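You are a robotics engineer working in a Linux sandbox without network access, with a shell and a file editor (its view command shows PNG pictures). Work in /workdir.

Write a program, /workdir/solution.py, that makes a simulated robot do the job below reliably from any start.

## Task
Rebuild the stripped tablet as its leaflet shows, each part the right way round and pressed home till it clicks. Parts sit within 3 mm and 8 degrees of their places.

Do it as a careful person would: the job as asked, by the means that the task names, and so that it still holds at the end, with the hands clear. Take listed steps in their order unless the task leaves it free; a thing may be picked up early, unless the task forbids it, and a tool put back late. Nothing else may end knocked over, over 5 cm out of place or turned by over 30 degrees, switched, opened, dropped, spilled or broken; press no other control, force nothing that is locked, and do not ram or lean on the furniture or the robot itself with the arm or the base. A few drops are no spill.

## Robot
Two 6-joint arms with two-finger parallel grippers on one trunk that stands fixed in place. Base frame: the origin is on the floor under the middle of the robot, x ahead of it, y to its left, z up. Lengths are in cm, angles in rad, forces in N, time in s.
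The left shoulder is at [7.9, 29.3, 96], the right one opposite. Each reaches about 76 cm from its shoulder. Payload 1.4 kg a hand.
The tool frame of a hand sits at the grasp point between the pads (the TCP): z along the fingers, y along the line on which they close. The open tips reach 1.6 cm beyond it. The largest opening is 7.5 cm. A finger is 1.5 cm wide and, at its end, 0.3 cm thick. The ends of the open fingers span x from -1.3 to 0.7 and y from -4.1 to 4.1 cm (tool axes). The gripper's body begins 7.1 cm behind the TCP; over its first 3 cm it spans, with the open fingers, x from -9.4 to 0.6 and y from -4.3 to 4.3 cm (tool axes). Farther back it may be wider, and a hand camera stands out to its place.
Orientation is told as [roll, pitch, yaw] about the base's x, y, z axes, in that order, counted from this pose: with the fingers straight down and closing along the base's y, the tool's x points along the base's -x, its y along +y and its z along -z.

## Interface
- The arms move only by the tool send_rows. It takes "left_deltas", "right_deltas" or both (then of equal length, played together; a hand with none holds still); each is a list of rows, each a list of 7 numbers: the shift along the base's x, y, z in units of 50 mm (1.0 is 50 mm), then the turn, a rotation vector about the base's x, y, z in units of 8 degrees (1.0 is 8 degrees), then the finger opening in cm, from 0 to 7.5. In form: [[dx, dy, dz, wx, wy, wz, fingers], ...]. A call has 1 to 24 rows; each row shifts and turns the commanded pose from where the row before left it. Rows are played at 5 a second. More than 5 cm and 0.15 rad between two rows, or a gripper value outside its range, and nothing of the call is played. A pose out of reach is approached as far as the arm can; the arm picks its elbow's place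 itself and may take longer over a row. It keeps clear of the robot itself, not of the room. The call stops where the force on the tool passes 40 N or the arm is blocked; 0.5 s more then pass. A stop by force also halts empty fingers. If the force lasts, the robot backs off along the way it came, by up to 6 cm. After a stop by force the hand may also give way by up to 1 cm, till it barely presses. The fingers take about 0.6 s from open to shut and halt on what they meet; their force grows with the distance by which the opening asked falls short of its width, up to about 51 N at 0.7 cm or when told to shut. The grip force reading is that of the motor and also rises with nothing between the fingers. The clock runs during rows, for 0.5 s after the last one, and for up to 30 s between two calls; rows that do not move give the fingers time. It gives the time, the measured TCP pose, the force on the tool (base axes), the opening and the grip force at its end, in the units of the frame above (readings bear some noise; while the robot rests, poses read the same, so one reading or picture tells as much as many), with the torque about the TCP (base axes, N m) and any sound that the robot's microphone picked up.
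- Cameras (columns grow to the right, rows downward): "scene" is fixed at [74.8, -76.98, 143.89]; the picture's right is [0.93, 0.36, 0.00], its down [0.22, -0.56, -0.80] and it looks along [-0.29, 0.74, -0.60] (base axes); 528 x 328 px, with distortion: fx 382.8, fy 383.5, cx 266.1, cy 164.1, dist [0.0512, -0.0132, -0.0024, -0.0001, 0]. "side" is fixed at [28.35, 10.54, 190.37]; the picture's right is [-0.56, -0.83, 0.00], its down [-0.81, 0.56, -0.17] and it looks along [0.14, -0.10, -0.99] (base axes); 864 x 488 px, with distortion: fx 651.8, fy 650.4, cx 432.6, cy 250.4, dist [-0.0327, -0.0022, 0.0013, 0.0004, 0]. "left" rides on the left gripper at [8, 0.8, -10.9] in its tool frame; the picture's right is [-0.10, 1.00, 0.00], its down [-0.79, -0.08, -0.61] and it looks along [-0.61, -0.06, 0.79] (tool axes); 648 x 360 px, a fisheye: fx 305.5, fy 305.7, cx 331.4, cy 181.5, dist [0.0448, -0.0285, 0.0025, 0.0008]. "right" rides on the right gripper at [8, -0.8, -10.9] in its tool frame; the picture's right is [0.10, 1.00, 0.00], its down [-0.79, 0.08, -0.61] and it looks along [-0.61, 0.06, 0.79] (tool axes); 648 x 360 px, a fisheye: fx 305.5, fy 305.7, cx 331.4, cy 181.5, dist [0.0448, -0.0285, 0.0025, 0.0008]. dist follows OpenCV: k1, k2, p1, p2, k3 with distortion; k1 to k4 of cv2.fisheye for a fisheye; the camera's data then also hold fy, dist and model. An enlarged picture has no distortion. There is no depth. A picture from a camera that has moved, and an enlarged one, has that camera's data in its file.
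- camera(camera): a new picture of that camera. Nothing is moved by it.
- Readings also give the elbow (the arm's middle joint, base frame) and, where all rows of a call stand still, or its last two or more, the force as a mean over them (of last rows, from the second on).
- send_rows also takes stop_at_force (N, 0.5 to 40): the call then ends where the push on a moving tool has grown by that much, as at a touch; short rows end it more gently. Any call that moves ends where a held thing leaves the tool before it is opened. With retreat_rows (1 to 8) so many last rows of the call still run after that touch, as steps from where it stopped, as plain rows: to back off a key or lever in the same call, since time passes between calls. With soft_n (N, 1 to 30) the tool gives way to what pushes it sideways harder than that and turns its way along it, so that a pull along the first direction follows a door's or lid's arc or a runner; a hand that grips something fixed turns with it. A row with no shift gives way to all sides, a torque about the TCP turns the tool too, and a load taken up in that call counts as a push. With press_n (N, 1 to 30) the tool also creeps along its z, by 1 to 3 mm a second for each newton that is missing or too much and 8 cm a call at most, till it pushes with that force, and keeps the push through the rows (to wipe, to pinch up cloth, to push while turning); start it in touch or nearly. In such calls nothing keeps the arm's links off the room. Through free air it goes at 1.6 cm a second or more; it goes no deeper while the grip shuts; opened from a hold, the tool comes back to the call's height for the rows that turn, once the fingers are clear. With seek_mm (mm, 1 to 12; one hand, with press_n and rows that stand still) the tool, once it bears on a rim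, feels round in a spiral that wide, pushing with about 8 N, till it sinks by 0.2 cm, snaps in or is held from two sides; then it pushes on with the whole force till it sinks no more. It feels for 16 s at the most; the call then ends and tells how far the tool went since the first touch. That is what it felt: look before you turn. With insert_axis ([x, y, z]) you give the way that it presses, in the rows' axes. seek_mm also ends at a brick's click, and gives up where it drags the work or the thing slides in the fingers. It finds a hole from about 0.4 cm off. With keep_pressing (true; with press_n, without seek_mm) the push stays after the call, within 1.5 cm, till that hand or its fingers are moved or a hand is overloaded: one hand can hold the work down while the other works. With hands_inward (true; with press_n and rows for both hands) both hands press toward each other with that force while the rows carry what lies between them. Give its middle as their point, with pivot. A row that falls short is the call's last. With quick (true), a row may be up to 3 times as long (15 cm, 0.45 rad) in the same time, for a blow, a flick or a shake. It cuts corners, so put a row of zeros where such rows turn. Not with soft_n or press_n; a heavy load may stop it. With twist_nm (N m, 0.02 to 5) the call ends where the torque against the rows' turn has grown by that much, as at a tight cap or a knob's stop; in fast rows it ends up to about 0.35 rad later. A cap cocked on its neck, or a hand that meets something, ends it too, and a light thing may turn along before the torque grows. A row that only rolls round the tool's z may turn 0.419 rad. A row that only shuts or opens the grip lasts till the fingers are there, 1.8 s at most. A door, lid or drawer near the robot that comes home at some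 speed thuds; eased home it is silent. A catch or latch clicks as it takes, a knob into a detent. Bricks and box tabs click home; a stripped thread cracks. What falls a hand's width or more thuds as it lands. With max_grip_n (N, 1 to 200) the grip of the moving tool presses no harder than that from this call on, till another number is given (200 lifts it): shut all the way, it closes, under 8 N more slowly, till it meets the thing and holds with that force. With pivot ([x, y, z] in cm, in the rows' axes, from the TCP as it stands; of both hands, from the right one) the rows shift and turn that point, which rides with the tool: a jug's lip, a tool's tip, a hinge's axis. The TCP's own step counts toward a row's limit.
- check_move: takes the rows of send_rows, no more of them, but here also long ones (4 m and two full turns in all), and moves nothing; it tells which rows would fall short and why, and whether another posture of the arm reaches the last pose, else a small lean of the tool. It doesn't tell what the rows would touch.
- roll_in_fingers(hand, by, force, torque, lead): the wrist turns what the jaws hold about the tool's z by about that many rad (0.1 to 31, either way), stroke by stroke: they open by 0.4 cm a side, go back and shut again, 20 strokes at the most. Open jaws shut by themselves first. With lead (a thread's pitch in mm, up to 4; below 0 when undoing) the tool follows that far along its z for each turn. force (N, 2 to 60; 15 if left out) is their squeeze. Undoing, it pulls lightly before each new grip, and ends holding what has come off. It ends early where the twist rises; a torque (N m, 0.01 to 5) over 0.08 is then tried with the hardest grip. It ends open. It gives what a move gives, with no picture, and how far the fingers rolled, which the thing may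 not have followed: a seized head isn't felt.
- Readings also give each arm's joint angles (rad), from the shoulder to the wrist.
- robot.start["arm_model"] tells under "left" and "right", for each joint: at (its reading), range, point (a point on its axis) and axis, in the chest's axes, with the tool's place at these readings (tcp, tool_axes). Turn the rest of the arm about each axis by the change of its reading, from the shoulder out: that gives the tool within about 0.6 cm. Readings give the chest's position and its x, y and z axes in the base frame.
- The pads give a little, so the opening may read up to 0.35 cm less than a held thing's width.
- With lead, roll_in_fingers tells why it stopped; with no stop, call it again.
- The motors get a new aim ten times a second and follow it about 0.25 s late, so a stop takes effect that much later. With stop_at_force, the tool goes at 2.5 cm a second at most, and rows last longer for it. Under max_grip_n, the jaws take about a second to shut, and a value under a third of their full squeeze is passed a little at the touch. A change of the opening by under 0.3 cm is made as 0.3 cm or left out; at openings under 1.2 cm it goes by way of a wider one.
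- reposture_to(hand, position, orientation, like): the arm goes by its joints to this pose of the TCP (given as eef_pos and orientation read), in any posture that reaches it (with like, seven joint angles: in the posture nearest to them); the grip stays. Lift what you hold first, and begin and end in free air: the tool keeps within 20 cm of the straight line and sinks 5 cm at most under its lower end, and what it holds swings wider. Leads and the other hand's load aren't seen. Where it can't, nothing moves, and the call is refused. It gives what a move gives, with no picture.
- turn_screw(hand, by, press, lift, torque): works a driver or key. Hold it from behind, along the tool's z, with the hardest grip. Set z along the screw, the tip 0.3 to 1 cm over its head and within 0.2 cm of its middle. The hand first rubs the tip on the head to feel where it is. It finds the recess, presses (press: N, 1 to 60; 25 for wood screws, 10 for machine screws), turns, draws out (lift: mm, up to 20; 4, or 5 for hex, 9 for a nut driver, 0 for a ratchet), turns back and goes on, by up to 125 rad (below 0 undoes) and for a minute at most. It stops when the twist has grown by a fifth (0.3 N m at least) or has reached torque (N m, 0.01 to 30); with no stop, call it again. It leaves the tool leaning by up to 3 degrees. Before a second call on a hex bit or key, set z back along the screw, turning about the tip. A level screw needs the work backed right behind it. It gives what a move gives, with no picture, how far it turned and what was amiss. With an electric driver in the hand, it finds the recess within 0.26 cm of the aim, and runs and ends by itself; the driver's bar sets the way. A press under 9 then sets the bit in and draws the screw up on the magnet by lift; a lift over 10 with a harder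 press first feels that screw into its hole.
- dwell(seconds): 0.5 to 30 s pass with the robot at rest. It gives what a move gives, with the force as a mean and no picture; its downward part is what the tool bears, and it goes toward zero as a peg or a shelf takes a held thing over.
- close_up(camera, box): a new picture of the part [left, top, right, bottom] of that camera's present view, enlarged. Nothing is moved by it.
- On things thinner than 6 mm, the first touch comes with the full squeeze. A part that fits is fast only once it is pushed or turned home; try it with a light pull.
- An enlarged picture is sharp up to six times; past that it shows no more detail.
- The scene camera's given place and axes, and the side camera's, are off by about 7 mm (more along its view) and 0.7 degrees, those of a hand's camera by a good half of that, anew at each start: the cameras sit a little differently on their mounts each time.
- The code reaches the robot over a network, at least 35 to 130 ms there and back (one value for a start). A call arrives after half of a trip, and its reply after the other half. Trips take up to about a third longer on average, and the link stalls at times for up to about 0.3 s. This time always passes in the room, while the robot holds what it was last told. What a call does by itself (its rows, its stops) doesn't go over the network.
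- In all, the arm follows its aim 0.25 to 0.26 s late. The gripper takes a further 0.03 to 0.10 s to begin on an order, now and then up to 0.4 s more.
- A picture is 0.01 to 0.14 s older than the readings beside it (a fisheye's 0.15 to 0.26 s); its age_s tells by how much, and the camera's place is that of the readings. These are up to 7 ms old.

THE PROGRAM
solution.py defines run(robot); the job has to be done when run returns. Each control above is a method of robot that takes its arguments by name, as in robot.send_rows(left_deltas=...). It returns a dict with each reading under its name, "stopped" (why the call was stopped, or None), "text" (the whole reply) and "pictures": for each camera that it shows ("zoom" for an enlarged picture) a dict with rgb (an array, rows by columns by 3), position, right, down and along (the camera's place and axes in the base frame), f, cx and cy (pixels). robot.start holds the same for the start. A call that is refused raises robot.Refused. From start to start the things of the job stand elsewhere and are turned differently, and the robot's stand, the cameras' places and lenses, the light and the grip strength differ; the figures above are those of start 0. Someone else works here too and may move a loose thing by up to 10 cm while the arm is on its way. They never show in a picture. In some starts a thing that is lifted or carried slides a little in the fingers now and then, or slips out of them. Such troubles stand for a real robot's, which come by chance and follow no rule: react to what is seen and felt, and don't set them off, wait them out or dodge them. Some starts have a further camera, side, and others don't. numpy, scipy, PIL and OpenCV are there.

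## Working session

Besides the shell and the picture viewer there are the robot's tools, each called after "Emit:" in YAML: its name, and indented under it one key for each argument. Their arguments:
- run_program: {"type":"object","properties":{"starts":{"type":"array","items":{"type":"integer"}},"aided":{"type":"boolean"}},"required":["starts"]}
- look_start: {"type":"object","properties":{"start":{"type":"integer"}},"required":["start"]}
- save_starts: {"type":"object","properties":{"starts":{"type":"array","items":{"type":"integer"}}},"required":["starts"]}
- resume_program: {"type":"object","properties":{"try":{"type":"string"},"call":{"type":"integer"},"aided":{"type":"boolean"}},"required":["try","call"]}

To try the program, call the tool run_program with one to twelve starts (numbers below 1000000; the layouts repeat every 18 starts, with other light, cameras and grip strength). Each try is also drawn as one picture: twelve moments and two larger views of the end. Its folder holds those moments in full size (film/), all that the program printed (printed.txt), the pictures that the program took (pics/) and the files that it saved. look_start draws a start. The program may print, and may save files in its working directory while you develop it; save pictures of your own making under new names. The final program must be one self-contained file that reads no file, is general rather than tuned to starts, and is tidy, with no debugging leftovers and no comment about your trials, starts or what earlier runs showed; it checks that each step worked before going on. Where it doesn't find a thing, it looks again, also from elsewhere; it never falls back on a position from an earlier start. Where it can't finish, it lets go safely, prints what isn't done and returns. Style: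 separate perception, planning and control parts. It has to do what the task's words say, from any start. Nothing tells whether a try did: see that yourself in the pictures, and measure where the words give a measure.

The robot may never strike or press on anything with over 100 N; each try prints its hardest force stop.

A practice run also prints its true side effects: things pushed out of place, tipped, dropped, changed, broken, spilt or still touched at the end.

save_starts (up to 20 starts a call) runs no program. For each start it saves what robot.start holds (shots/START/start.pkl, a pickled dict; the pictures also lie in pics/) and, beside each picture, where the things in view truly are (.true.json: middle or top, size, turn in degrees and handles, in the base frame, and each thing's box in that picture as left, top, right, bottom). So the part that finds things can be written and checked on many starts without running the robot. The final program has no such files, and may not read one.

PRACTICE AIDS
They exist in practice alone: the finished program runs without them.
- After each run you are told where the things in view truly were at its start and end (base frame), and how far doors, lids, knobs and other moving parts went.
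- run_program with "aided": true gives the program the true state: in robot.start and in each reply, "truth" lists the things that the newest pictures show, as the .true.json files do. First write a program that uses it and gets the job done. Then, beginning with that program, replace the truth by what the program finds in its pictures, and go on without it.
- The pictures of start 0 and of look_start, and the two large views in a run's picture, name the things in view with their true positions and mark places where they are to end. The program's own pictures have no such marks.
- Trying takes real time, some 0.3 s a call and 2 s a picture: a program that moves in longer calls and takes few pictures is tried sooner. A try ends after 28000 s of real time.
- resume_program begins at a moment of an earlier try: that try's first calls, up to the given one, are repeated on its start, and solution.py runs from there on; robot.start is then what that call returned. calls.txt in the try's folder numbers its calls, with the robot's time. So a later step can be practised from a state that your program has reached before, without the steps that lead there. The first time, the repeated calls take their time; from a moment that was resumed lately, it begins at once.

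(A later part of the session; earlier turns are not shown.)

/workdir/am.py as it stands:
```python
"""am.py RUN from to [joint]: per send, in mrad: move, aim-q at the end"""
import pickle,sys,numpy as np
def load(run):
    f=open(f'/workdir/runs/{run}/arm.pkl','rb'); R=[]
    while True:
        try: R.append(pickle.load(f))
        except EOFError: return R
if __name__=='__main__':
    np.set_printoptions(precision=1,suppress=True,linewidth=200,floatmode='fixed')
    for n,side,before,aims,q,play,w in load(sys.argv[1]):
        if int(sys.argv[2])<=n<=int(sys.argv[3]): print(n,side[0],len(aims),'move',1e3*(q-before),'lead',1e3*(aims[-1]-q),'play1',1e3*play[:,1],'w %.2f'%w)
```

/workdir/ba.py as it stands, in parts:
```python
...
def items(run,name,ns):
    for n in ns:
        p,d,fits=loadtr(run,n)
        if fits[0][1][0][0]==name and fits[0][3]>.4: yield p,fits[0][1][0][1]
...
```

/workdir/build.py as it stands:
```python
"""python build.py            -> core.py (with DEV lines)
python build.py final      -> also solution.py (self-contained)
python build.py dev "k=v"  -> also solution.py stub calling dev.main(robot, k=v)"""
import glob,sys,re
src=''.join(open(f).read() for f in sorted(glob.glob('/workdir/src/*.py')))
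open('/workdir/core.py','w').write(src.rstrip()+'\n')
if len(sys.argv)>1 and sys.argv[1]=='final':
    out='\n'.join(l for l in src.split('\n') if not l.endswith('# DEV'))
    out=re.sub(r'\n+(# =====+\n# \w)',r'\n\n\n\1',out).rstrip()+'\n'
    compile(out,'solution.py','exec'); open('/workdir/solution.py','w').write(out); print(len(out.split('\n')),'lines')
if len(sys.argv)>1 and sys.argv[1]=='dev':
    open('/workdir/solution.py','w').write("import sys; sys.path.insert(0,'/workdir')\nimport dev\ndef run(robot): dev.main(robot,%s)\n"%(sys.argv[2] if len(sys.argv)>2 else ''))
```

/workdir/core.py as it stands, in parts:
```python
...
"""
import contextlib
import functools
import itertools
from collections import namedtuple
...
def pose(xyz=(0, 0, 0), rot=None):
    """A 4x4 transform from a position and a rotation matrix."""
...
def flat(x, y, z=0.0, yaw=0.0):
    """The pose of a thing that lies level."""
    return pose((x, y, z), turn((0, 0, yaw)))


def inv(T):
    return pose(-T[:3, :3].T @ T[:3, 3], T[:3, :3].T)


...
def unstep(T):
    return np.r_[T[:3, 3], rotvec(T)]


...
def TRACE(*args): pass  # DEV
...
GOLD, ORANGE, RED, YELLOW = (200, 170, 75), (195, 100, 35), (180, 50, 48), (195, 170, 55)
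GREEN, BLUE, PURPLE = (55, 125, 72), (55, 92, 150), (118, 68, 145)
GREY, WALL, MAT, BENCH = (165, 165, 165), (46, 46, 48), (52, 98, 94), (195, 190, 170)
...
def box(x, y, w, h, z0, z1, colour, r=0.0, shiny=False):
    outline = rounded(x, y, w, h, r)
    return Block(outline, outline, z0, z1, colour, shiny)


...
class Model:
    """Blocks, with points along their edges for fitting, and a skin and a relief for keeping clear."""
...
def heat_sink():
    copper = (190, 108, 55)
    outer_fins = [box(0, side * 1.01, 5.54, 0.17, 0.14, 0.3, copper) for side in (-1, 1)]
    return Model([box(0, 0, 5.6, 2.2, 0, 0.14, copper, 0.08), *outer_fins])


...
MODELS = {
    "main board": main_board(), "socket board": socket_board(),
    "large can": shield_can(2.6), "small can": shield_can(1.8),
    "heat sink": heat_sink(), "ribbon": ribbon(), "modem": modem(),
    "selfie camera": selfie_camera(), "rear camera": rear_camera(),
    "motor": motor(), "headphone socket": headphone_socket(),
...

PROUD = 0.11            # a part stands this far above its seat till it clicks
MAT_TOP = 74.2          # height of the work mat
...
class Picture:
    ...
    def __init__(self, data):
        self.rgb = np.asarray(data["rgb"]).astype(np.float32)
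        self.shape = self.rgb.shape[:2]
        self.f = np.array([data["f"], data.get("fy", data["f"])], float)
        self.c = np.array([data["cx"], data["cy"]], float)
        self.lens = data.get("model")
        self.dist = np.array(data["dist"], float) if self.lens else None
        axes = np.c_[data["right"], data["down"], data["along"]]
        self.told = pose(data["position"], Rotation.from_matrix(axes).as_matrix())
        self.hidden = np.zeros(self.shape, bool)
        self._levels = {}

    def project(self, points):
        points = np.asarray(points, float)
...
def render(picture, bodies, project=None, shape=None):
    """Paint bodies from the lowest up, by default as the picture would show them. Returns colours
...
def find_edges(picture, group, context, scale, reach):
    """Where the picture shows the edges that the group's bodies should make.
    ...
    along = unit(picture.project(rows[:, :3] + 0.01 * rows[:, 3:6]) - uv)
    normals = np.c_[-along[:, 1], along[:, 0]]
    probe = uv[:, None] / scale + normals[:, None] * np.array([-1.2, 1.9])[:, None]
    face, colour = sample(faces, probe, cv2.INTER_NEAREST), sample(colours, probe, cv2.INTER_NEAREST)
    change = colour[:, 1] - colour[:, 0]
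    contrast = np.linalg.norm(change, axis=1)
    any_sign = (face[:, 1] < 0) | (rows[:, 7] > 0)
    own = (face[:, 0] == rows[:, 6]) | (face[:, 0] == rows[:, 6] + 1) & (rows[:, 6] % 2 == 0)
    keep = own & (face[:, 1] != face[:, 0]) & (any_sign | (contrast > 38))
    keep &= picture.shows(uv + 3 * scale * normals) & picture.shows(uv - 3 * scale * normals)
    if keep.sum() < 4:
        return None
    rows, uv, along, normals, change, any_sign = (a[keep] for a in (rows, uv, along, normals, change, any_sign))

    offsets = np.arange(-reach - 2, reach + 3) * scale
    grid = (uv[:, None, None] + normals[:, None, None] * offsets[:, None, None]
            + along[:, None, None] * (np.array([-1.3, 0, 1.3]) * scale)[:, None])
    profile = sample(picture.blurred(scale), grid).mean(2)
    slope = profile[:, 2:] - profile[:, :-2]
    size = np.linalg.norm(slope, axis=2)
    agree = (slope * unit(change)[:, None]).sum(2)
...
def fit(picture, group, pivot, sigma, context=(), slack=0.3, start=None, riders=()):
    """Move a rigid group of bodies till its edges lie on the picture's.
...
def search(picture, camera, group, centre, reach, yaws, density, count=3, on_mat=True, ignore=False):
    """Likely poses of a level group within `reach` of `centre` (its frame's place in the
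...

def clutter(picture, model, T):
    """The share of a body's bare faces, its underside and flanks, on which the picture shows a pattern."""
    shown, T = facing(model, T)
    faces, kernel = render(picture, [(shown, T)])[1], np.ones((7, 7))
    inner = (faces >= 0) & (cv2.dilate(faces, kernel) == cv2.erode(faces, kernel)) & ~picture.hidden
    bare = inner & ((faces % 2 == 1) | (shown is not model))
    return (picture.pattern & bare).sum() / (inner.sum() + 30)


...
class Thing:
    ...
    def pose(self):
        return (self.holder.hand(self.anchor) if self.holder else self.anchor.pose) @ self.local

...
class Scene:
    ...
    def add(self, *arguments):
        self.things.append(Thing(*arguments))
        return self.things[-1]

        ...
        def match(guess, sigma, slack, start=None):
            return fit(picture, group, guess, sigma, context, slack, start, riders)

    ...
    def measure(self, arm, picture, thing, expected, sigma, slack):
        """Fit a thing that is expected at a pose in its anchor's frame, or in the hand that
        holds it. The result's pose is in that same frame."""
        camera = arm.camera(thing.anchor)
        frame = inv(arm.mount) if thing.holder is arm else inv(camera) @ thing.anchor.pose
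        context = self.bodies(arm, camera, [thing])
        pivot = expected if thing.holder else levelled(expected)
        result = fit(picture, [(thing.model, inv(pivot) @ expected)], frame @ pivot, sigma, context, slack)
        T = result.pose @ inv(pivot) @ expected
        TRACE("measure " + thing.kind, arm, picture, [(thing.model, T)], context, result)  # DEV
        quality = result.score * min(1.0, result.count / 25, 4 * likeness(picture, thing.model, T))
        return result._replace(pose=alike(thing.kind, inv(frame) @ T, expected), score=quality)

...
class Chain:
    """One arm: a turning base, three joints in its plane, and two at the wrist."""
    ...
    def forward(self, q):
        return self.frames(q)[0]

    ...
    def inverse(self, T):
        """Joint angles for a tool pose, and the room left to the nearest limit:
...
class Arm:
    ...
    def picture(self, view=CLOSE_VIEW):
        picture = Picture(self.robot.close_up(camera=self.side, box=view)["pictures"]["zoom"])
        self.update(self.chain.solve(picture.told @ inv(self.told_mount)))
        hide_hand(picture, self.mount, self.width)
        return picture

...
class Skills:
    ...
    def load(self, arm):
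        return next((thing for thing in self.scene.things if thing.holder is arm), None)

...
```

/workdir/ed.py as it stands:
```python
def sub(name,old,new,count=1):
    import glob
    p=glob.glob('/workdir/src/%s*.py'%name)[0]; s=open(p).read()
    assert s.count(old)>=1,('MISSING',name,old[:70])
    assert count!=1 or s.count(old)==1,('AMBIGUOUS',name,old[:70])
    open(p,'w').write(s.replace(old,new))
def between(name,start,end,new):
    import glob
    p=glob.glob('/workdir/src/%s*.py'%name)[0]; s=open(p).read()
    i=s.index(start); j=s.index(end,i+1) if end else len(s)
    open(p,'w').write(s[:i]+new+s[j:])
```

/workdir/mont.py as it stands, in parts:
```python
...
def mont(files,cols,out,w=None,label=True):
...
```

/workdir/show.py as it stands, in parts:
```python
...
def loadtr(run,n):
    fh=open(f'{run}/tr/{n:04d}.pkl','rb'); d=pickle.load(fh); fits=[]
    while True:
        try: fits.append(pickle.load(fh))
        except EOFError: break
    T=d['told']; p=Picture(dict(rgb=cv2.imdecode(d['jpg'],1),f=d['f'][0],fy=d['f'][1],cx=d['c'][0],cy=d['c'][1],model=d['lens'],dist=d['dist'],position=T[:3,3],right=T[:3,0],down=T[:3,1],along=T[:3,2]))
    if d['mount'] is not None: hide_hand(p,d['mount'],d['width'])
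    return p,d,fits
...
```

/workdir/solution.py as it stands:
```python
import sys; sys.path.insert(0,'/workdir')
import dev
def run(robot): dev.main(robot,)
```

```bash
cd /workdir && cat t34.py; python t34.py 030_start39 583 612
```

```text
import sys,pickle
from core import *
from am import load
np.set_printoptions(precision=2,suppress=True,linewidth=200)
st=pickle.load(open('shots/0/start.pkl','rb')); ch={s:Chain(st,s) for s in ('left','right')}
print(ch['right'].limits.T)
for n,side,before,aims,q,play,w in load(sys.argv[1]):
    if int(sys.argv[2])<=n<=int(sys.argv[3]):
        T=ch[side].forward(q); print(n,side[0],len(aims),'q',q,'aim-q',aims[-1]-q,'tool',T[:3,3],'z',T[:3,2],'wr',apply(T,WRIST),'room %.1f'%ch[side].inverse(T)[1])
[[-2.58 -1.54  0.24 -1.54  0.03 -2.06]
 [ 3.02  2.06  3.05  1.54  3.11  2.06]]
584 l 5 q [0.71 0.92 1.34 0.36 1.9  0.68] aim-q [-0.   -0.04  0.   -0.   -0.    0.  ] tool [49.22 -3.67 78.28] z [ 0.57 -0.06 -0.82] wr [43.41 -2.31 94.38] room 7.6
585 l 1 q [0.71 0.93 1.34 0.35 1.9  0.68] aim-q [-0.   -0.01 -0.    0.    0.    0.  ] tool [49.19 -3.66 78.15] z [ 0.57 -0.06 -0.82] wr [43.4  -2.31 94.26] room 7.6
587 l 15 q [0.61 1.29 0.48 1.09 1.68 0.64] aim-q [-0.01  0.06 -0.09  0.06 -0.02 -0.01] tool [51.29 -2.74 79.9 ] z [ 0.29 -0.06 -0.96] wr [50.71 -1.42 97.01] room 0.4
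590 l 12 q [ 0.69  1.02  1.03  0.77  1.51 -0.04] aim-q [ 0.01 -0.05  0.02 -0.03 -0.02 -0.02] tool [45.76 -4.03 79.5 ] z [ 0.2  -0.24 -0.95] wr [45.47 -2.8  96.63] room 4.0
593 l 12 q [0.61 1.14 0.78 0.93 1.69 0.63] aim-q [-0.01  0.03 -0.01  0.02  0.01  0.02] tool [50.32 -1.72 79.98] z [ 0.3  -0.07 -0.95] wr [49.61 -0.43 97.09] room 1.9
595 l 5 q [0.61 1.29 0.56 1.01 1.68 0.64] aim-q [ 0.    0.02 -0.    0.01  0.    0.01] tool [51.34 -2.49 77.74] z [ 0.29 -0.06 -0.96] wr [50.81 -1.23 94.85] room 0.7
597 l 4 q [0.61 1.29 0.56 1.02 1.68 0.64] aim-q [-0.   -0.05  0.01 -0.01 -0.    0.  ] tool [51.3  -2.46 78.16] z [ 0.29 -0.06 -0.96] wr [50.77 -1.21 95.28] room 0.7
598 l 3 q [0.61 1.29 0.55 1.02 1.68 0.64] aim-q [-0.   -0.05  0.01 -0.01 -0.    0.  ] tool [51.41 -2.53 78.38] z [ 0.29 -0.06 -0.96] wr [50.82 -1.24 95.49] room 0.6
599 l 3 q [0.61 1.28 0.54 1.02 1.68 0.64] aim-q [-0.   -0.05  0.01 -0.   -0.    0.  ] tool [51.75 -2.76 79.07] z [ 0.3  -0.07 -0.95] wr [50.89 -1.29 96.15] room 0.6
600 l 1 q [0.61 1.28 0.56 1.02 1.68 0.64] aim-q [-0.   -0.   -0.02 -0.   -0.    0.  ] tool [51.34 -2.49 78.64] z [ 0.29 -0.06 -0.96] wr [50.75 -1.19 95.75] room 0.7
602 l 4 q [0.61 1.3  0.56 1.01 1.68 0.64] aim-q [-0.    0.02  0.    0.01 -0.    0.  ] tool [51.21 -2.4  77.54] z [ 0.28 -0.06 -0.96] wr [50.78 -1.21 94.66] room 0.7
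603 l 1 q [0.61 1.29 0.54 1.02 1.68 0.64] aim-q [-0.    0.    0.03 -0.   -0.    0.  ] tool [51.81 -2.8  78.79] z [ 0.31 -0.07 -0.95] wr [50.93 -1.32 95.87] room 0.6
605 l 3 q [0.61 1.31 0.51 1.03 1.68 0.64] aim-q [-0.    0.01  0.03 -0.02 -0.    0.  ] tool [51.81 -2.83 78.53] z [ 0.3  -0.07 -0.95] wr [51.01 -1.37 95.62] room 0.5
606 l 1 q [0.61 1.28 0.49 1.02 1.68 0.64] aim-q [-0.    0.01  0.02  0.   -0.    0.  ] tool [52.63 -3.37 80.37] z [ 0.34 -0.1  -0.94] wr [51.15 -1.47 97.37] room 0.4
609 l 13 q [ 0.69  0.99  1.1   0.73  1.52 -0.04] aim-q [ 0.01 -0.04  0.02 -0.02 -0.02 -0.01] tool [45.3  -3.7  79.26] z [ 0.21 -0.24 -0.95] wr [44.94 -2.47 96.38] room 4.7
611 l 4 q [ 0.69  1.01  1.14  0.67  1.5  -0.05] aim-q [-0.    0.03  0.01 -0.03 -0.02 -0.01] tool [45.03 -3.74 77.65] z [ 0.2  -0.26 -0.95] wr [44.79 -2.34 94.77] room 5.1
```

```bash
cd /workdir && python show.py 030_start39 f 161 162 163 164 165 167
```

```text
(no output)
```

View /workdir/v/a.png

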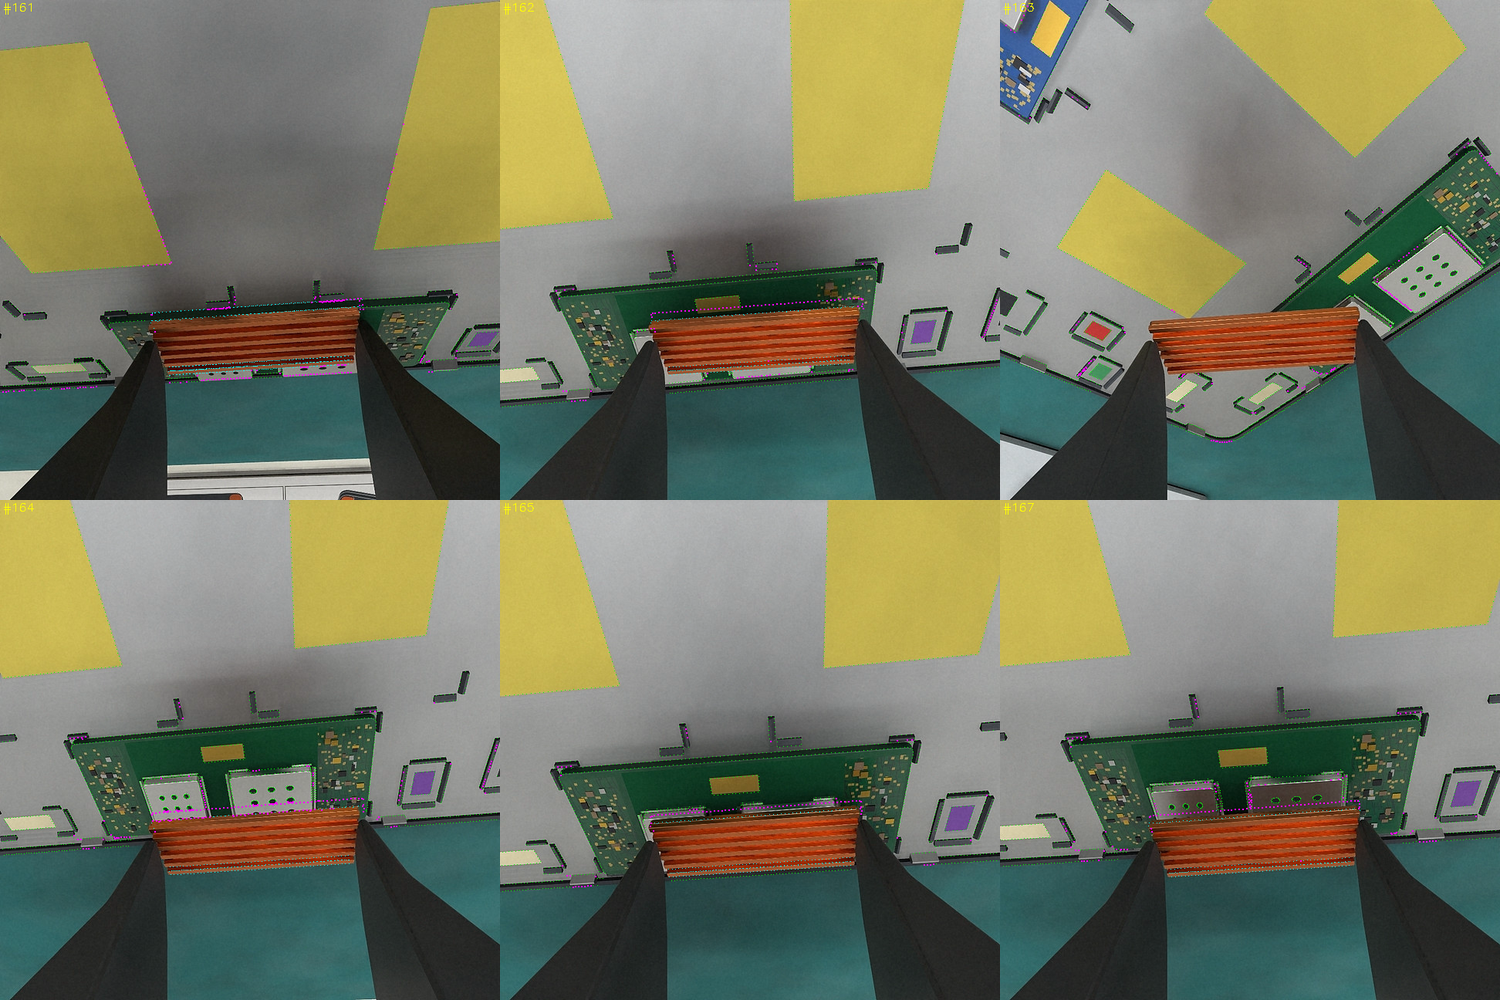

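```bash
cd /workdir && cat > t42.py <<'EOF'
"""t42.py RUN...: motion between the last move's reading and the picture's, against the room left"""
import sys,pickle,re,glob
from core import *
from am import load
np.set_printoptions(precision=3,suppress=True,linewidth=200)
st=pickle.load(open('shots/0/start.pkl','rb')); ch={s:Chain(st,s) for s in ('left','right')}
rows=[]
for run in sys.argv[1:]:
    M=load(run); seen={}; jumps={}
    for l in open(f'runs/{run}/log.txt'):
        m=re.match(r'\s*(\d+)\s+[\d.]+\s+#(\d+) sight',l)
        if m: seen.setdefault(int(m[1]),int(m[2]))
        m=re.match(r'\s*(\d+)\s+[\d.]+\s+JUMP \[(.*?)\]',l)
        if m: jumps[int(m[1])]=np.array(m[2].split(),float)
    by={m[0]:m for m in M}
    for n,k in seen.items():
        if n-1 in by:
            d=pickle.load(open(f'runs/{run}/tr/{k:04d}.pkl','rb')); _,side,before,aims,q,play,w=by[n-1]
            if side!=d['side']: continue
            A,B=ch[side].forward(q),ch[side].forward(d['q'])
            rows.append((np.linalg.norm(A[:3,3]-B[:3,3]),ch[side].inverse(B)[1],q[2],run,n,side,d['q']-q,jumps.get(n),q))
a=np.array([r[:3] for r in rows])
for lo,hi in ((0,.45),(.45,.5),(.5,.55),(.55,.6),(.6,.7),(.7,.8),(.8,1),(1,9)):
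    s=a[(a[:,2]>=lo)&(a[:,2]<hi)]
    if len(s): print('elbow %.2f-%.2f n=%d room %.1f moved mean %.2f  >0.1: %d  >0.3: %d'%(lo,hi,len(s),s[:,1].mean(),s[:,0].mean(),(s[:,0]>.1).sum(),(s[:,0]>.3).sum()))
for r in sorted(rows,key=lambda r:-r[0])[:14]: print('%.2f room %.1f'%r[:2],r[3][-2:],r[4],r[5][0],r[6],r[8].round(2),None if r[7] is None else r[7][:3])
EOF
python t42.py 030_start39 030_start40 030_start42 030_start47 030_start53 030_start54
```

```text
elbow 0.45-0.50 n=2 room 0.4 moved mean 0.10  >0.1: 1  >0.3: 0
elbow 0.50-0.55 n=1 room 0.6 moved mean 0.39  >0.1: 1  >0.3: 1
elbow 0.55-0.60 n=4 room 0.8 moved mean 0.08  >0.1: 1  >0.3: 0
elbow 0.60-0.70 n=56 room 1.2 moved mean 0.07  >0.1: 12  >0.3: 0
elbow 0.70-0.80 n=197 room 1.7 moved mean 0.06  >0.1: 25  >0.3: 1
elbow 0.80-1.00 n=738 room 2.8 moved mean 0.05  >0.1: 98  >0.3: 0
elbow 1.00-9.00 n=1278 room 7.1 moved mean 0.04  >0.1: 71  >0.3: 0
0.39 room 0.6 39 604 l [ 0.    -0.004 -0.005  0.    -0.001  0.   ] [0.61 1.29 0.54 1.02 1.68 0.64] [0.475 0.31  0.397]
0.33 room 1.6 39 1535 l [ 0.    -0.001  0.011 -0.002 -0.     0.   ] [0.74 1.21 0.73 1.   1.67 0.75] [-0.254 -0.19  -0.193]
0.26 room 8.0 39 955 r [ 0.     0.006 -0.001  0.    -0.001  0.   ] [0.44 0.87 1.41 0.74 1.61 0.37] None
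0.25 room 2.4 39 394 l [-0.     0.004 -0.012  0.003 -0.001  0.   ] [0.61 1.15 0.87 0.82 1.73 0.61] None
0.25 room 2.4 47 240 r [-0.    -0.007  0.017 -0.006 -0.002 -0.002] [ 0.48  1.18  0.84  0.83  1.21 -0.93] None
0.23 room 2.5 47 256 r [ 0.    -0.009  0.021 -0.009 -0.002 -0.002] [ 0.49  1.18  0.84  0.82  1.22 -0.94] None
0.23 room 1.8 42 136 r [-0.001 -0.008  0.021 -0.009 -0.002 -0.002] [ 0.49  1.23  0.76  0.96  1.13 -1.03] [-0.278 -0.292 -0.137]
0.21 room 2.2 47 234 r [ 0.    -0.009  0.018 -0.006 -0.001 -0.003] [ 0.48  1.19  0.81  0.84  1.21 -0.93] None
0.20 room 2.7 53 342 r [ 0.     0.001  0.004 -0.002 -0.    -0.   ] [0.56 1.14 0.88 0.75 1.56 0.02] None
0.19 room 3.0 47 507 r [-0.    -0.009  0.018 -0.008 -0.002 -0.002] [ 0.63  1.16  0.91  0.76  1.57 -1.48] None
0.18 room 2.7 47 263 r [ 0.    -0.008  0.016 -0.006 -0.001 -0.001] [ 0.49  1.16  0.88  0.79  1.21 -0.93] None
0.18 room 3.0 47 505 r [ 0.    -0.009  0.019 -0.009 -0.001 -0.002] [ 0.63  1.16  0.9   0.78  1.58 -1.47] None
0.18 room 2.6 47 258 r [-0.001 -0.009  0.018 -0.008 -0.001 -0.003] [ 0.49  1.18  0.86  0.81  1.21 -0.94] None
0.18 room 2.3 54 577 l [ 0.     0.001  0.003  0.    -0.001 -0.   ] [0.24 1.15 0.84 0.91 1.55 0.94] None
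```

```bash
cd /workdir && python show.py 030_start39 c 136 139 140 141 146 147 148 160
```

```text
(no output)
```

View /workdir/v/a.png

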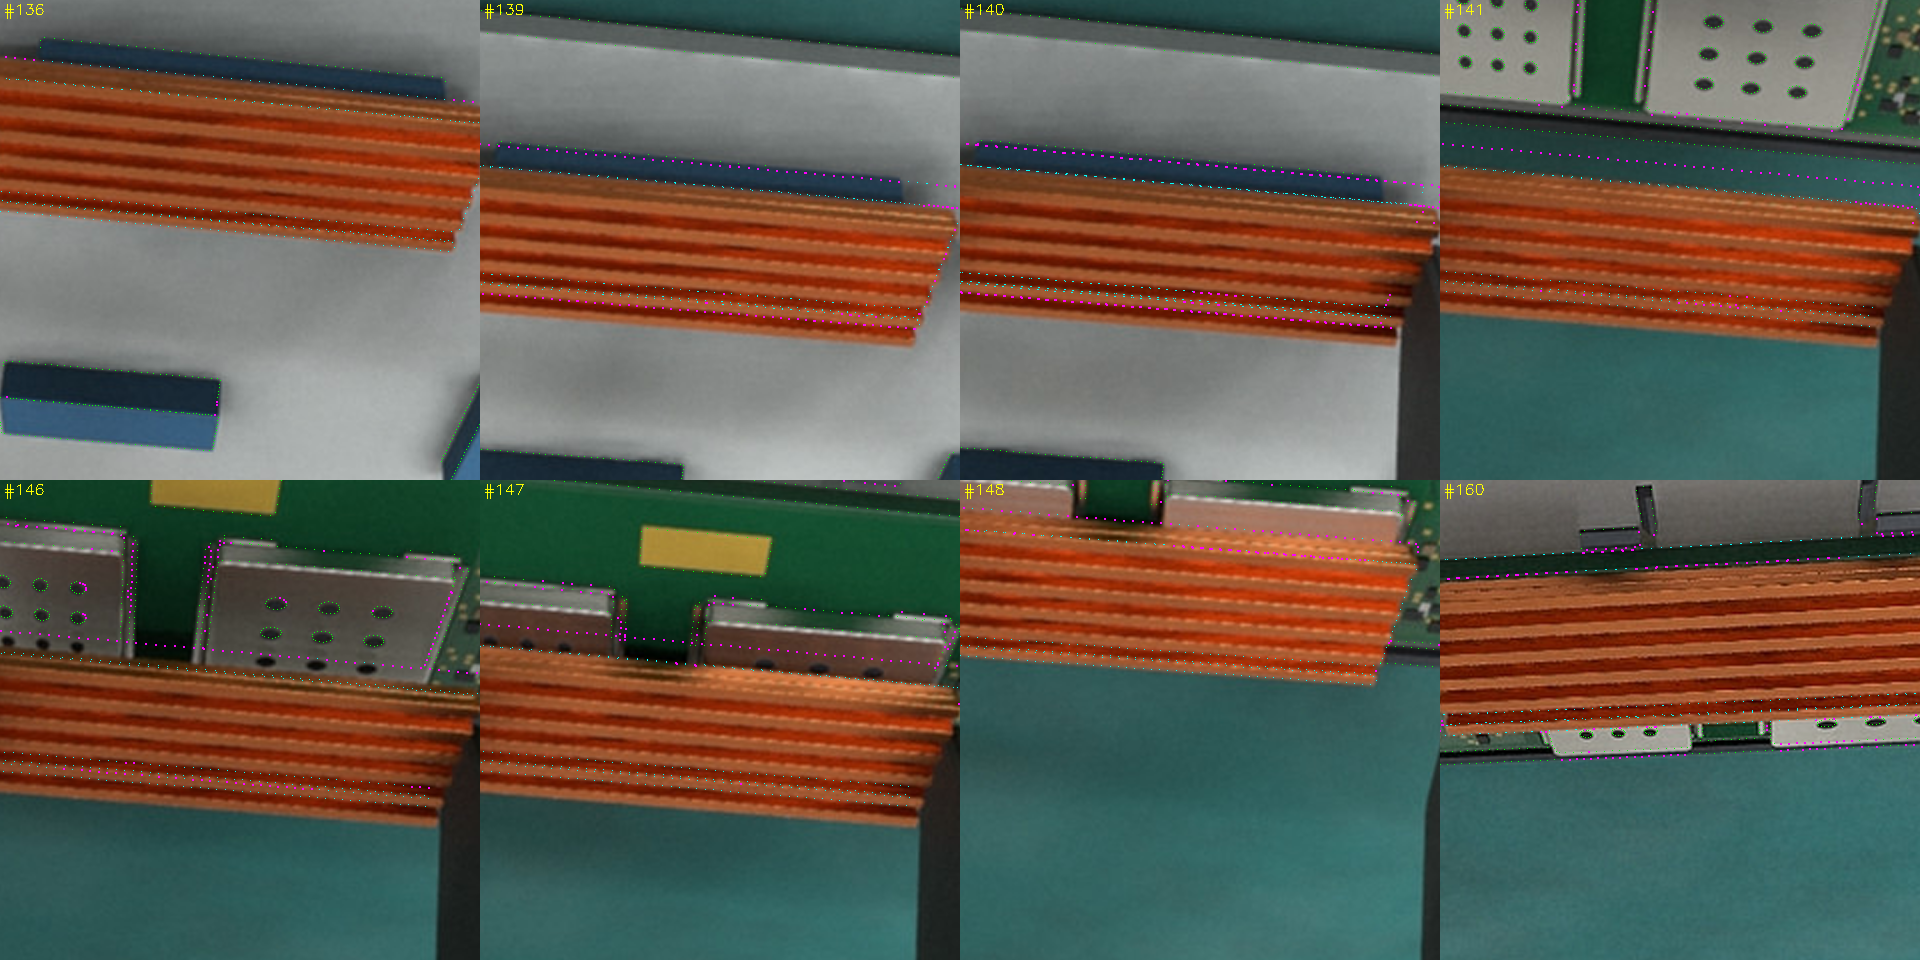

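```bash
cd /workdir && cat > e24.py <<'EOF'
from ed import *
sub('20','''def clutter(picture, model, T):''','''def filling(picture, model, T):
    """How fully the picture shows the hue of a body that is all of one colour within its outline, from 0 to 1."""
    inside = (render(picture, [(model, T)])[1] >= 0) & ~picture.hidden
    hue = np.log(np.add(model.blocks[0].colour, 30))
    hue -= hue.mean()
    return np.clip(np.log(picture.rgb[inside] + 30) @ hue / (0.7 * hue @ hue), 0, 1).sum() / (inside.sum() + 1)


def clutter(picture, model, T):''')
sub('10','''PROUD = 0.11 ''','''FIN_PITCH = 0.405       # of the heat sink
PROUD = 0.11 ''')
sub('25','''        result = fit(picture, [(thing.model, inv(pivot) @ expected)], frame @ pivot, sigma, context, slack)
        T = result.pose @ inv(pivot) @ expected
''','''        P = inv(pivot) @ expected
        result = fit(picture, [(thing.model, P)], frame @ pivot, sigma, context, slack)
        if thing.kind == "heat sink":       # its edges also match one or two fins too far
            shifts = [flat(0, FIN_PITCH * fins) for fins in (0, -1, 1, -2, 2)]
            shift = max(shifts, key=lambda S: filling(picture, thing.model, result.pose @ P @ S) - 0.03 * abs(S[1, 3]))
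            if shift is not shifts[0]:
                result = fit(picture, [(thing.model, P)], frame @ expected @ shift @ inv(P), sigma, context, 0.1,
                             result.pose @ P @ shift @ inv(P))
        T = result.pose @ P
''')
EOF
python e24.py && python build.py && cat > t43.py <<'EOF'
import re,sys,glob
from core import *
from show import loadtr,B
np.set_printoptions(precision=2,suppress=True,linewidth=200)
M=MODELS['heat sink']
for run in sorted(glob.glob('runs/030*'))+['runs/026_start53','runs/026_start54']:
    ks=sorted({int(m[1]) for l in open(run+'/log.txt') for m in [re.search(r'#(\d+) measure heat sink',l)] if m}); out=[]
    for k in ks:
        p,d,fits=loadtr(run,k); tag,g,c,s=[f for f in fits if f[0]=='measure heat sink'][-1]; T=g[0][1]
        f=np.array([filling(p,M,T@flat(0,FIN_PITCH*j)) for j in (-2,-1,0,1,2)]); j=np.argmax(f-.012*abs(np.arange(5)-2))
        m=f[2]-max(f[1],f[3])
        if j!=2:
            r=fit(p,[(M,np.eye(4))],T@flat(0,FIN_PITCH*(j-2)),(.35,.35,.03,.006,.006,.1),B(c),.1)
            out.append('#%d %+d(%.2f>%.2f s%.2f>%.2f)'%(k,j-2,f[2],filling(p,M,r.pose),s,r.score))
        elif m<.04: out.append('#%d ~%.2f,%.2f'%(k,f[2],m))
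    print(run[5:],len(ks),' '.join(out))
EOF
python t43.py
```

```text
030_start39 54 #137 +1(0.83>0.98 s0.69>0.96) #138 +1(0.82>0.97 s0.71>0.96) #139 +1(0.83>0.97 s0.67>0.95) #140 +1(0.81>0.97 s0.65>0.95) #141 +1(0.82>0.98 s0.75>0.75) #142 +1(0.89>0.99 s0.84>0.67) #143 +1(0.88>0.99 s0.76>0.66) #144 +1(0.91>0.99 s0.82>0.71) #145 +1(0.87>0.99 s0.76>0.58) #146 +1(0.88>0.99 s0.78>0.70) #147 +1(0.91>0.99 s0.82>0.60) #152 ~0.80,0.03 #153 ~0.99,0.01 #157 ~0.88,0.02 #158 ~0.87,0.01 #159 ~0.85,-0.00 #160 ~0.85,-0.01 #161 ~0.85,-0.00 #162 ~0.87,0.02 #164 ~0.85,0.01 #170 +1(0.91>0.92 s0.78>0.27) #171 +1(0.90>0.93 s0.77>0.29) #172 +1(0.90>0.92 s0.76>0.27) #173 ~0.91,0.01 #174 ~0.92,0.02 #175 ~0.95,0.03 #192 ~0.93,0.03
030_start40 23 #117 ~0.99,-0.00 #118 ~0.98,-0.00 #119 ~0.98,-0.00 #120 ~0.98,0.00 #121 ~0.99,0.01 #122 ~0.99,0.02 #123 ~0.99,0.02 #124 ~0.99,0.02 #125 ~0.99,0.01
030_start42 33 #106 +1(0.81>0.95 s0.55>0.92) #107 +1(0.80>0.96 s0.65>0.95) #108 +1(0.81>0.95 s0.56>0.93) #112 +1(0.88>0.95 s0.46>0.43) #113 ~0.85,0.01
030_start47 28 #164 ~1.00,0.00 #165 ~0.98,0.03 #166 ~0.98,0.02 #167 ~0.98,0.01 #168 ~0.99,0.04
030_start53 12 #120 +1(0.90>0.92 s0.41>0.25)
030_start54 29 
026_start53 66 #111 +1(0.82>0.97 s0.68>0.96) #112 +1(0.89>0.93 s0.43>0.27) #123 +2(0.48>0.64 s0.24>0.21) #138 +2(0.00>0.14 s0.08>0.20) #139 ~0.53,-0.00 #140 ~0.48,-0.00 #141 ~0.78,0.01 #143 ~0.78,0.01 #144 +1(0.74>0.78 s0.50>0.40) #145 ~0.76,-0.01 #146 +1(0.76>0.77 s0.62>0.05) #147 ~0.82,0.02 #148 +2(0.15>0.48 s0.54>0.19) #149 +2(0.27>0.62 s0.27>0.44) #153 ~0.53,0.01 #172 ~0.99,0.02 #177 ~0.70,0.02
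026_start54 93 #160 ~0.89,0.02 #167 ~0.88,0.00 #168 ~0.87,0.02
```

```bash
cd /workdir && cat > e25.py <<'EOF'
from ed import *
between('20','def filling(','def clutter(','')
sub('10','''FIN_PITCH = 0.405       # of the heat sink
''','')
between('25','''        P = inv(pivot) @ expected
''','''        TRACE("measure''','''        group = [(thing.model, inv(pivot) @ expected)]
        if thing.kind == "heat sink":       # its fins would match one another, so only its outline counts
            result = fit(picture.stencil(COPPER), group, frame @ pivot, sigma, (), slack)
        else:
            result = fit(picture, group, frame @ pivot, sigma, context, slack)
        T = result.pose @ inv(pivot) @ expected
''')
sub('10','''    copper = (190, 108, 55)
    outer_fins = [box(0, side * 1.01, 5.54, 0.17, 0.14, 0.3, copper) for side in (-1, 1)]
    return Model([box(0, 0, 5.6, 2.2, 0, 0.14, copper, 0.08), *outer_fins])''','''    outer_fins = [box(0, side * 1.01, 5.54, 0.17, 0.14, 0.3, COPPER) for side in (-1, 1)]
    return Model([box(0, 0, 5.6, 2.2, 0, 0.14, COPPER, 0.08), *outer_fins])''')
sub('10','''GREEN, BLUE, PURPLE = (55, 125, 72), (55, 92, 150), (118, 68, 145)''','''GREEN, BLUE, PURPLE, COPPER = (55, 125, 72), (55, 92, 150), (118, 68, 145), (190, 108, 55)''')
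sub('00','''import contextlib
''','''import contextlib
import copy
''')
sub('20','''        self._levels = {}

''','''        self.outlines_only, self._levels = False, {}

    def stencil(self, colour):
        """A copy that shows only how much of a colour's hue each pixel has."""
        hue = np.log(np.add(colour, 30))
        hue -= hue.mean()
        share = np.clip(2 * np.log(self.rgb + 30) @ hue / (hue @ hue) - 0.4, 0, 1)
        twin = copy.copy(self)
        twin.rgb, twin.outlines_only, twin._levels = np.dstack([60 * share] * 3).astype(np.float32), True, {}
        return twin

''')
sub('20','''    keep = own & (face[:, 1] != face[:, 0]) & (any_sign | (contrast > 38))
''','''    keep = own & (face[:, 1] != face[:, 0]) & (any_sign | (contrast > 38))
    if picture.outlines_only:
        keep &= face[:, 1] < 0
        any_sign[:], change[:] = False, -1
''')
EOF
python e25.py && python build.py && cat > t43.py <<'EOF'
import re,sys,glob
from vt import *
from show import loadtr,B
np.set_printoptions(precision=2,suppress=True,linewidth=200)
M=MODELS['heat sink']
def refit(run,k):
    p,d,fits=loadtr(run,k); tag,g,c,s=[f for f in fits if f[0]=='measure heat sink'][-1]; T=g[0][1]
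    q=p.stencil(COPPER); return p,q,T,s,fit(q,[(M,np.eye(4))],T,(.35,.35,.03,.01,.01,.1),(),.35)
if len(sys.argv)>1:
    ims=[]
    for a in sys.argv[1:]:
        r_,k=a.split(':'); p,q,T,s,r=refit(glob.glob('runs/%s*%s'%tuple(r_.split('_')))[0],int(k)); e=find_edges(q,[(M,r.pose)],[],1,4)
        c=p.project(r.pose[:3,3]).astype(int); col=[]
        for im in (p.rgb.astype(np.uint8),(q.rgb*4).astype(np.uint8)):
            uv=p.project(e.points); hit=((abs(e.places-(uv*e.normals).sum(1)[:,None])<1.5)&(e.strength>0)).any(1)
            for (u,v),h in zip(uv.round().astype(int),hit): im[v:v+2,u:u+2]=(0,255,255) if h else (255,0,255)
            col.append(cv2.getRectSubPix(im,(380,170),c.tolist()))
        im=np.vstack(col); cv2.putText(im,a+' %.2f'%r.score,(3,14),0,.5,(255,255,0)); ims.append(im)
    mont(ims,4,'v/a.png',None); sys.exit()
for run in sorted(glob.glob('runs/030*'))+['runs/026_start53','runs/026_start54']:
    ks=sorted({int(m[1]) for l in open(run+'/log.txt') for m in [re.search(r'#(\d+) measure heat sink',l)] if m}); out=[]; good=[]
    for k in ks:
        p,q,T,s,r=refit(run,k); d=unstep(inv(T)@r.pose)
        if s>.85 and abs(d[1])<.2: good.append([*d[[0,1,5]],r.score])
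        if r.score<.75: out.append('#%d(%.2f>%.2f y%.1f)'%(k,s,r.score,d[1]))
    print(run[5:],len(ks),'good',len(good),np.mean(good,0).round(3),np.std(good,0).round(3),' '.join(out[:12]))
EOF
python t43.py
```

```text
030_start39 54 good 11 [-0.01  0.01 -0.    0.85] [0.02 0.02 0.   0.15] #144(0.82>0.65 y0.4) #151(0.72>0.50 y0.2) #152(0.69>0.41 y-0.0) #153(0.68>0.55 y0.1) #154(0.59>0.55 y0.0) #155(0.79>0.67 y-0.0) #156(0.67>0.59 y-0.0) #157(0.78>0.56 y0.0) #158(0.78>0.54 y-0.0) #159(0.81>0.53 y-0.0) #160(0.78>0.53 y0.0) #161(0.91>0.46 y-0.0)
030_start40 23 good 6 [0.04 0.   0.   0.84] [0.05 0.01 0.   0.23] #117(0.66>0.48 y-0.0) #118(0.51>0.73 y0.2) #119(0.55>0.45 y-0.0) #120(0.58>0.74 y0.3) #121(0.64>0.63 y0.4) #122(0.91>0.35 y0.0) #123(0.78>0.37 y0.0) #124(0.69>0.40 y0.0) #125(0.67>0.64 y0.0)
030_start42 33 good 19 [-0.02 -0.    0.    0.92] [0.11 0.01 0.   0.05] #113(0.80>0.26 y0.1)
030_start47 28 good 7 [ 0.    0.01 -0.    0.82] [0.02 0.02 0.   0.2 ] #164(0.80>0.67 y0.0) #169(0.71>0.66 y0.0) #170(0.82>0.53 y0.0) #171(0.95>0.56 y-0.0) #172(0.88>0.48 y-0.0) #178(0.82>0.69 y-0.0)
030_start53 12 good 9 [-0.01  0.03 -0.    0.97] [0.02 0.01 0.   0.04] 
030_start54 29 good 9 [ 0.01  0.01 -0.    0.93] [0.04 0.   0.   0.03] 
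026_start53 66 good 30 [ 0.08  0.03 -0.    0.86] [0.09 0.02 0.   0.1 ] #123(0.24>0.04 y0.3) #135(0.87>0.74 y0.0) #136(0.87>0.75 y0.0) #137(0.87>0.74 y0.0) #138(0.08>0.00 y0.0) #139(0.15>0.12 y-0.1) #140(0.23>0.14 y0.0) #141(0.62>0.31 y0.2) #142(0.79>0.69 y0.0) #143(0.75>0.32 y0.2) #144(0.50>0.30 y-0.0) #145(0.61>0.30 y-0.0)
026_start54 93 good 32 [-0.   -0.08 -0.    0.68] [0.03 0.09 0.01 0.18] #161(0.71>0.46 y-0.0) #162(0.79>0.52 y-0.0) #163(0.77>0.51 y0.0) #164(0.84>0.57 y0.0) #165(0.87>0.59 y0.0) #166(0.76>0.60 y-0.2) #167(0.87>0.73 y-0.2) #168(0.90>0.72 y-0.2) #169(0.84>0.57 y0.1) #170(0.89>0.61 y-0.2) #171(0.74>0.50 y-0.2) #172(0.84>0.57 y-0.2)
```

```bash
cd /workdir && python t43.py 030_39:144 030_39:147 030_39:155 030_39:161 030_40:117 030_40:122 030_47:171 030_42:113 026_54:162 026_54:170 026_53:143 026_53:136
```

```text
(no output)
```

View /workdir/v/a.png

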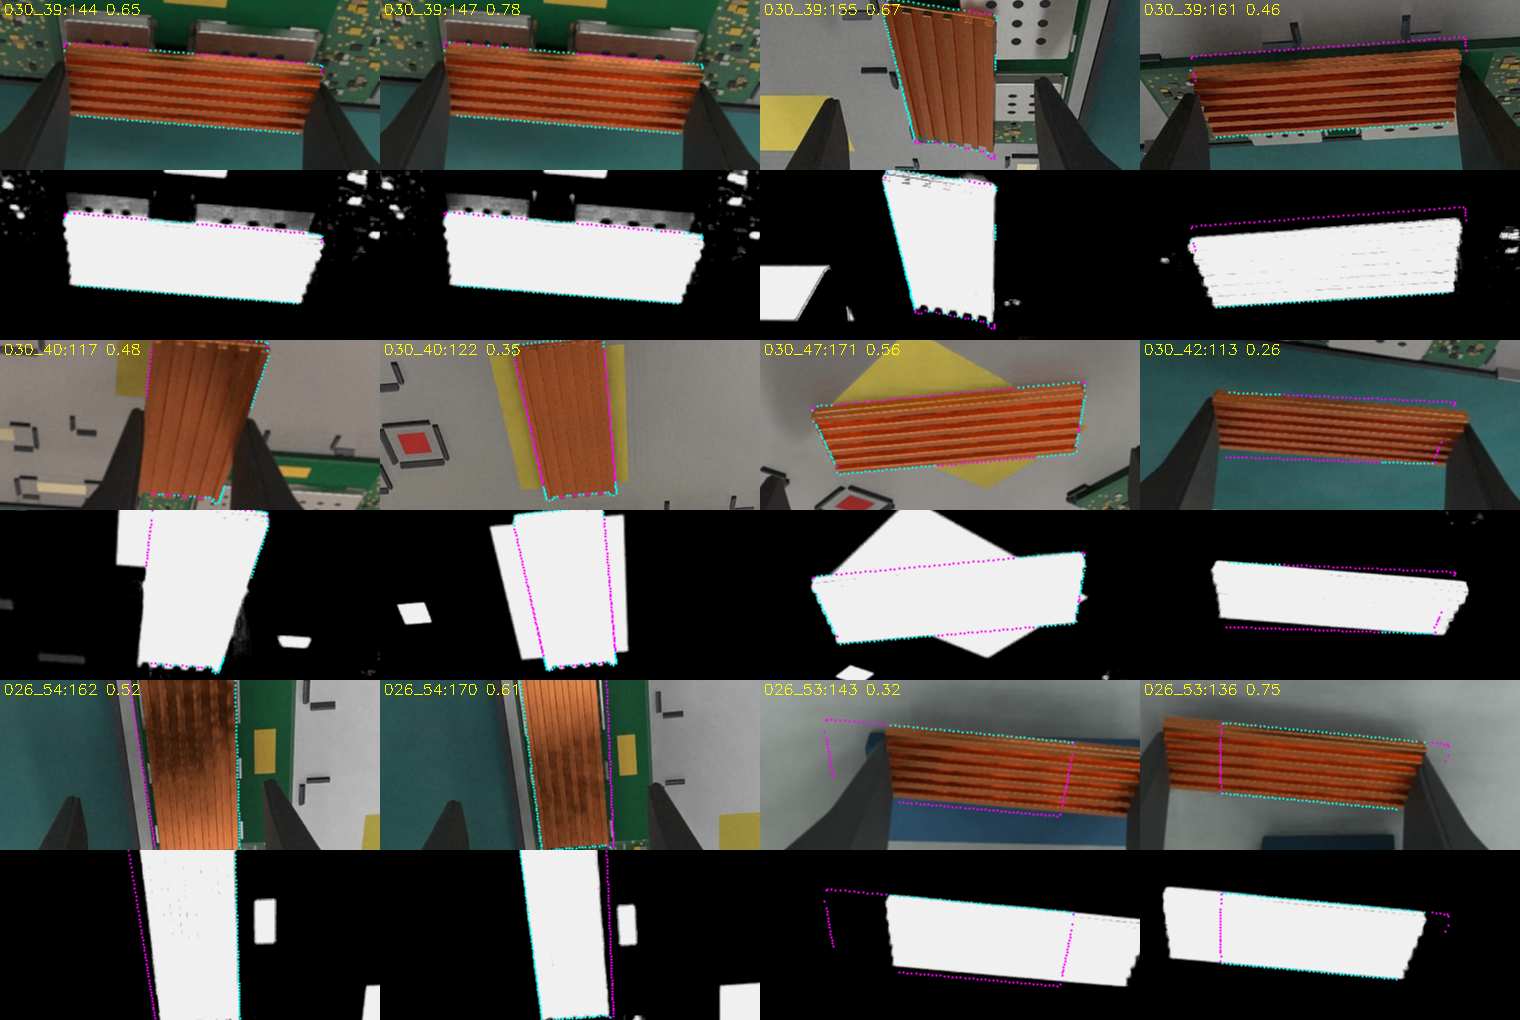

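```bash
cd /workdir && cat > e26.py <<'EOF'
from ed import *
between('20','''        """A copy that shows only how much of''','''        twin = copy''','''        """A copy that shows only where the picture has the hue of a reddish colour."""
        seen, wanted = (np.log((rgb[..., :1] + 30) / (rgb[..., 1:] + 30)) for rgb in (self.rgb, np.array(colour)))
        share = np.clip(((seen / wanted).min(2) - 0.3) / 0.45, 0, 1)
''')
EOF
python e26.py && python build.py && sed -i 's/(.35,.35,.03,.01,.01,.1),(),.35)/(.5,.5,.3,.06,.06,.1),(),.8)/' t43.py && python t43.py && python t43.py 030_39:144 030_39:147 030_39:155 030_39:161 030_40:117 030_40:122 030_47:171 030_42:113 026_54:162 026_54:170 026_53:143 026_53:136
```

```text
030_start39 54 good 10 [-0.08  0.01 -0.    0.95] [0.07 0.01 0.   0.04] #151(0.72>0.58 y0.1) #152(0.69>0.45 y-0.4) #153(0.68>0.54 y-0.0)
030_start40 23 good 6 [ 0.08  0.01 -0.    0.94] [0.1  0.01 0.   0.03] 
030_start42 33 good 19 [0.08 0.01 0.01 0.94] [0.11 0.04 0.02 0.04] 
030_start47 28 good 6 [-0.01  0.03 -0.    0.93] [0.05 0.05 0.01 0.06] 
030_start53 12 good 9 [-0.    0.06  0.01  0.95] [0.01 0.05 0.02 0.06] 
030_start54 29 good 9 [ 0.04  0.   -0.    0.91] [0.09 0.   0.   0.04] 
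026_start53 66 good 28 [ 0.1   0.02 -0.    0.86] [0.1  0.02 0.01 0.1 ] #123(0.24>0.05 y0.3) #138(0.08>0.01 y0.0) #139(0.15>0.12 y-0.1) #140(0.23>0.15 y-0.1) #141(0.62>0.64 y0.2) #142(0.79>0.67 y0.0) #143(0.75>0.61 y0.2) #144(0.50>0.64 y0.3) #145(0.61>0.64 y0.3) #146(0.62>0.64 y0.3) #147(0.65>0.67 y0.2) #153(0.29>0.39 y-0.5)
026_start54 93 good 31 [-0.36 -0.05  0.01  0.93] [0.34 0.04 0.01 0.04] #166(0.76>0.67 y-0.2) #168(0.90>0.75 y-0.2)
```

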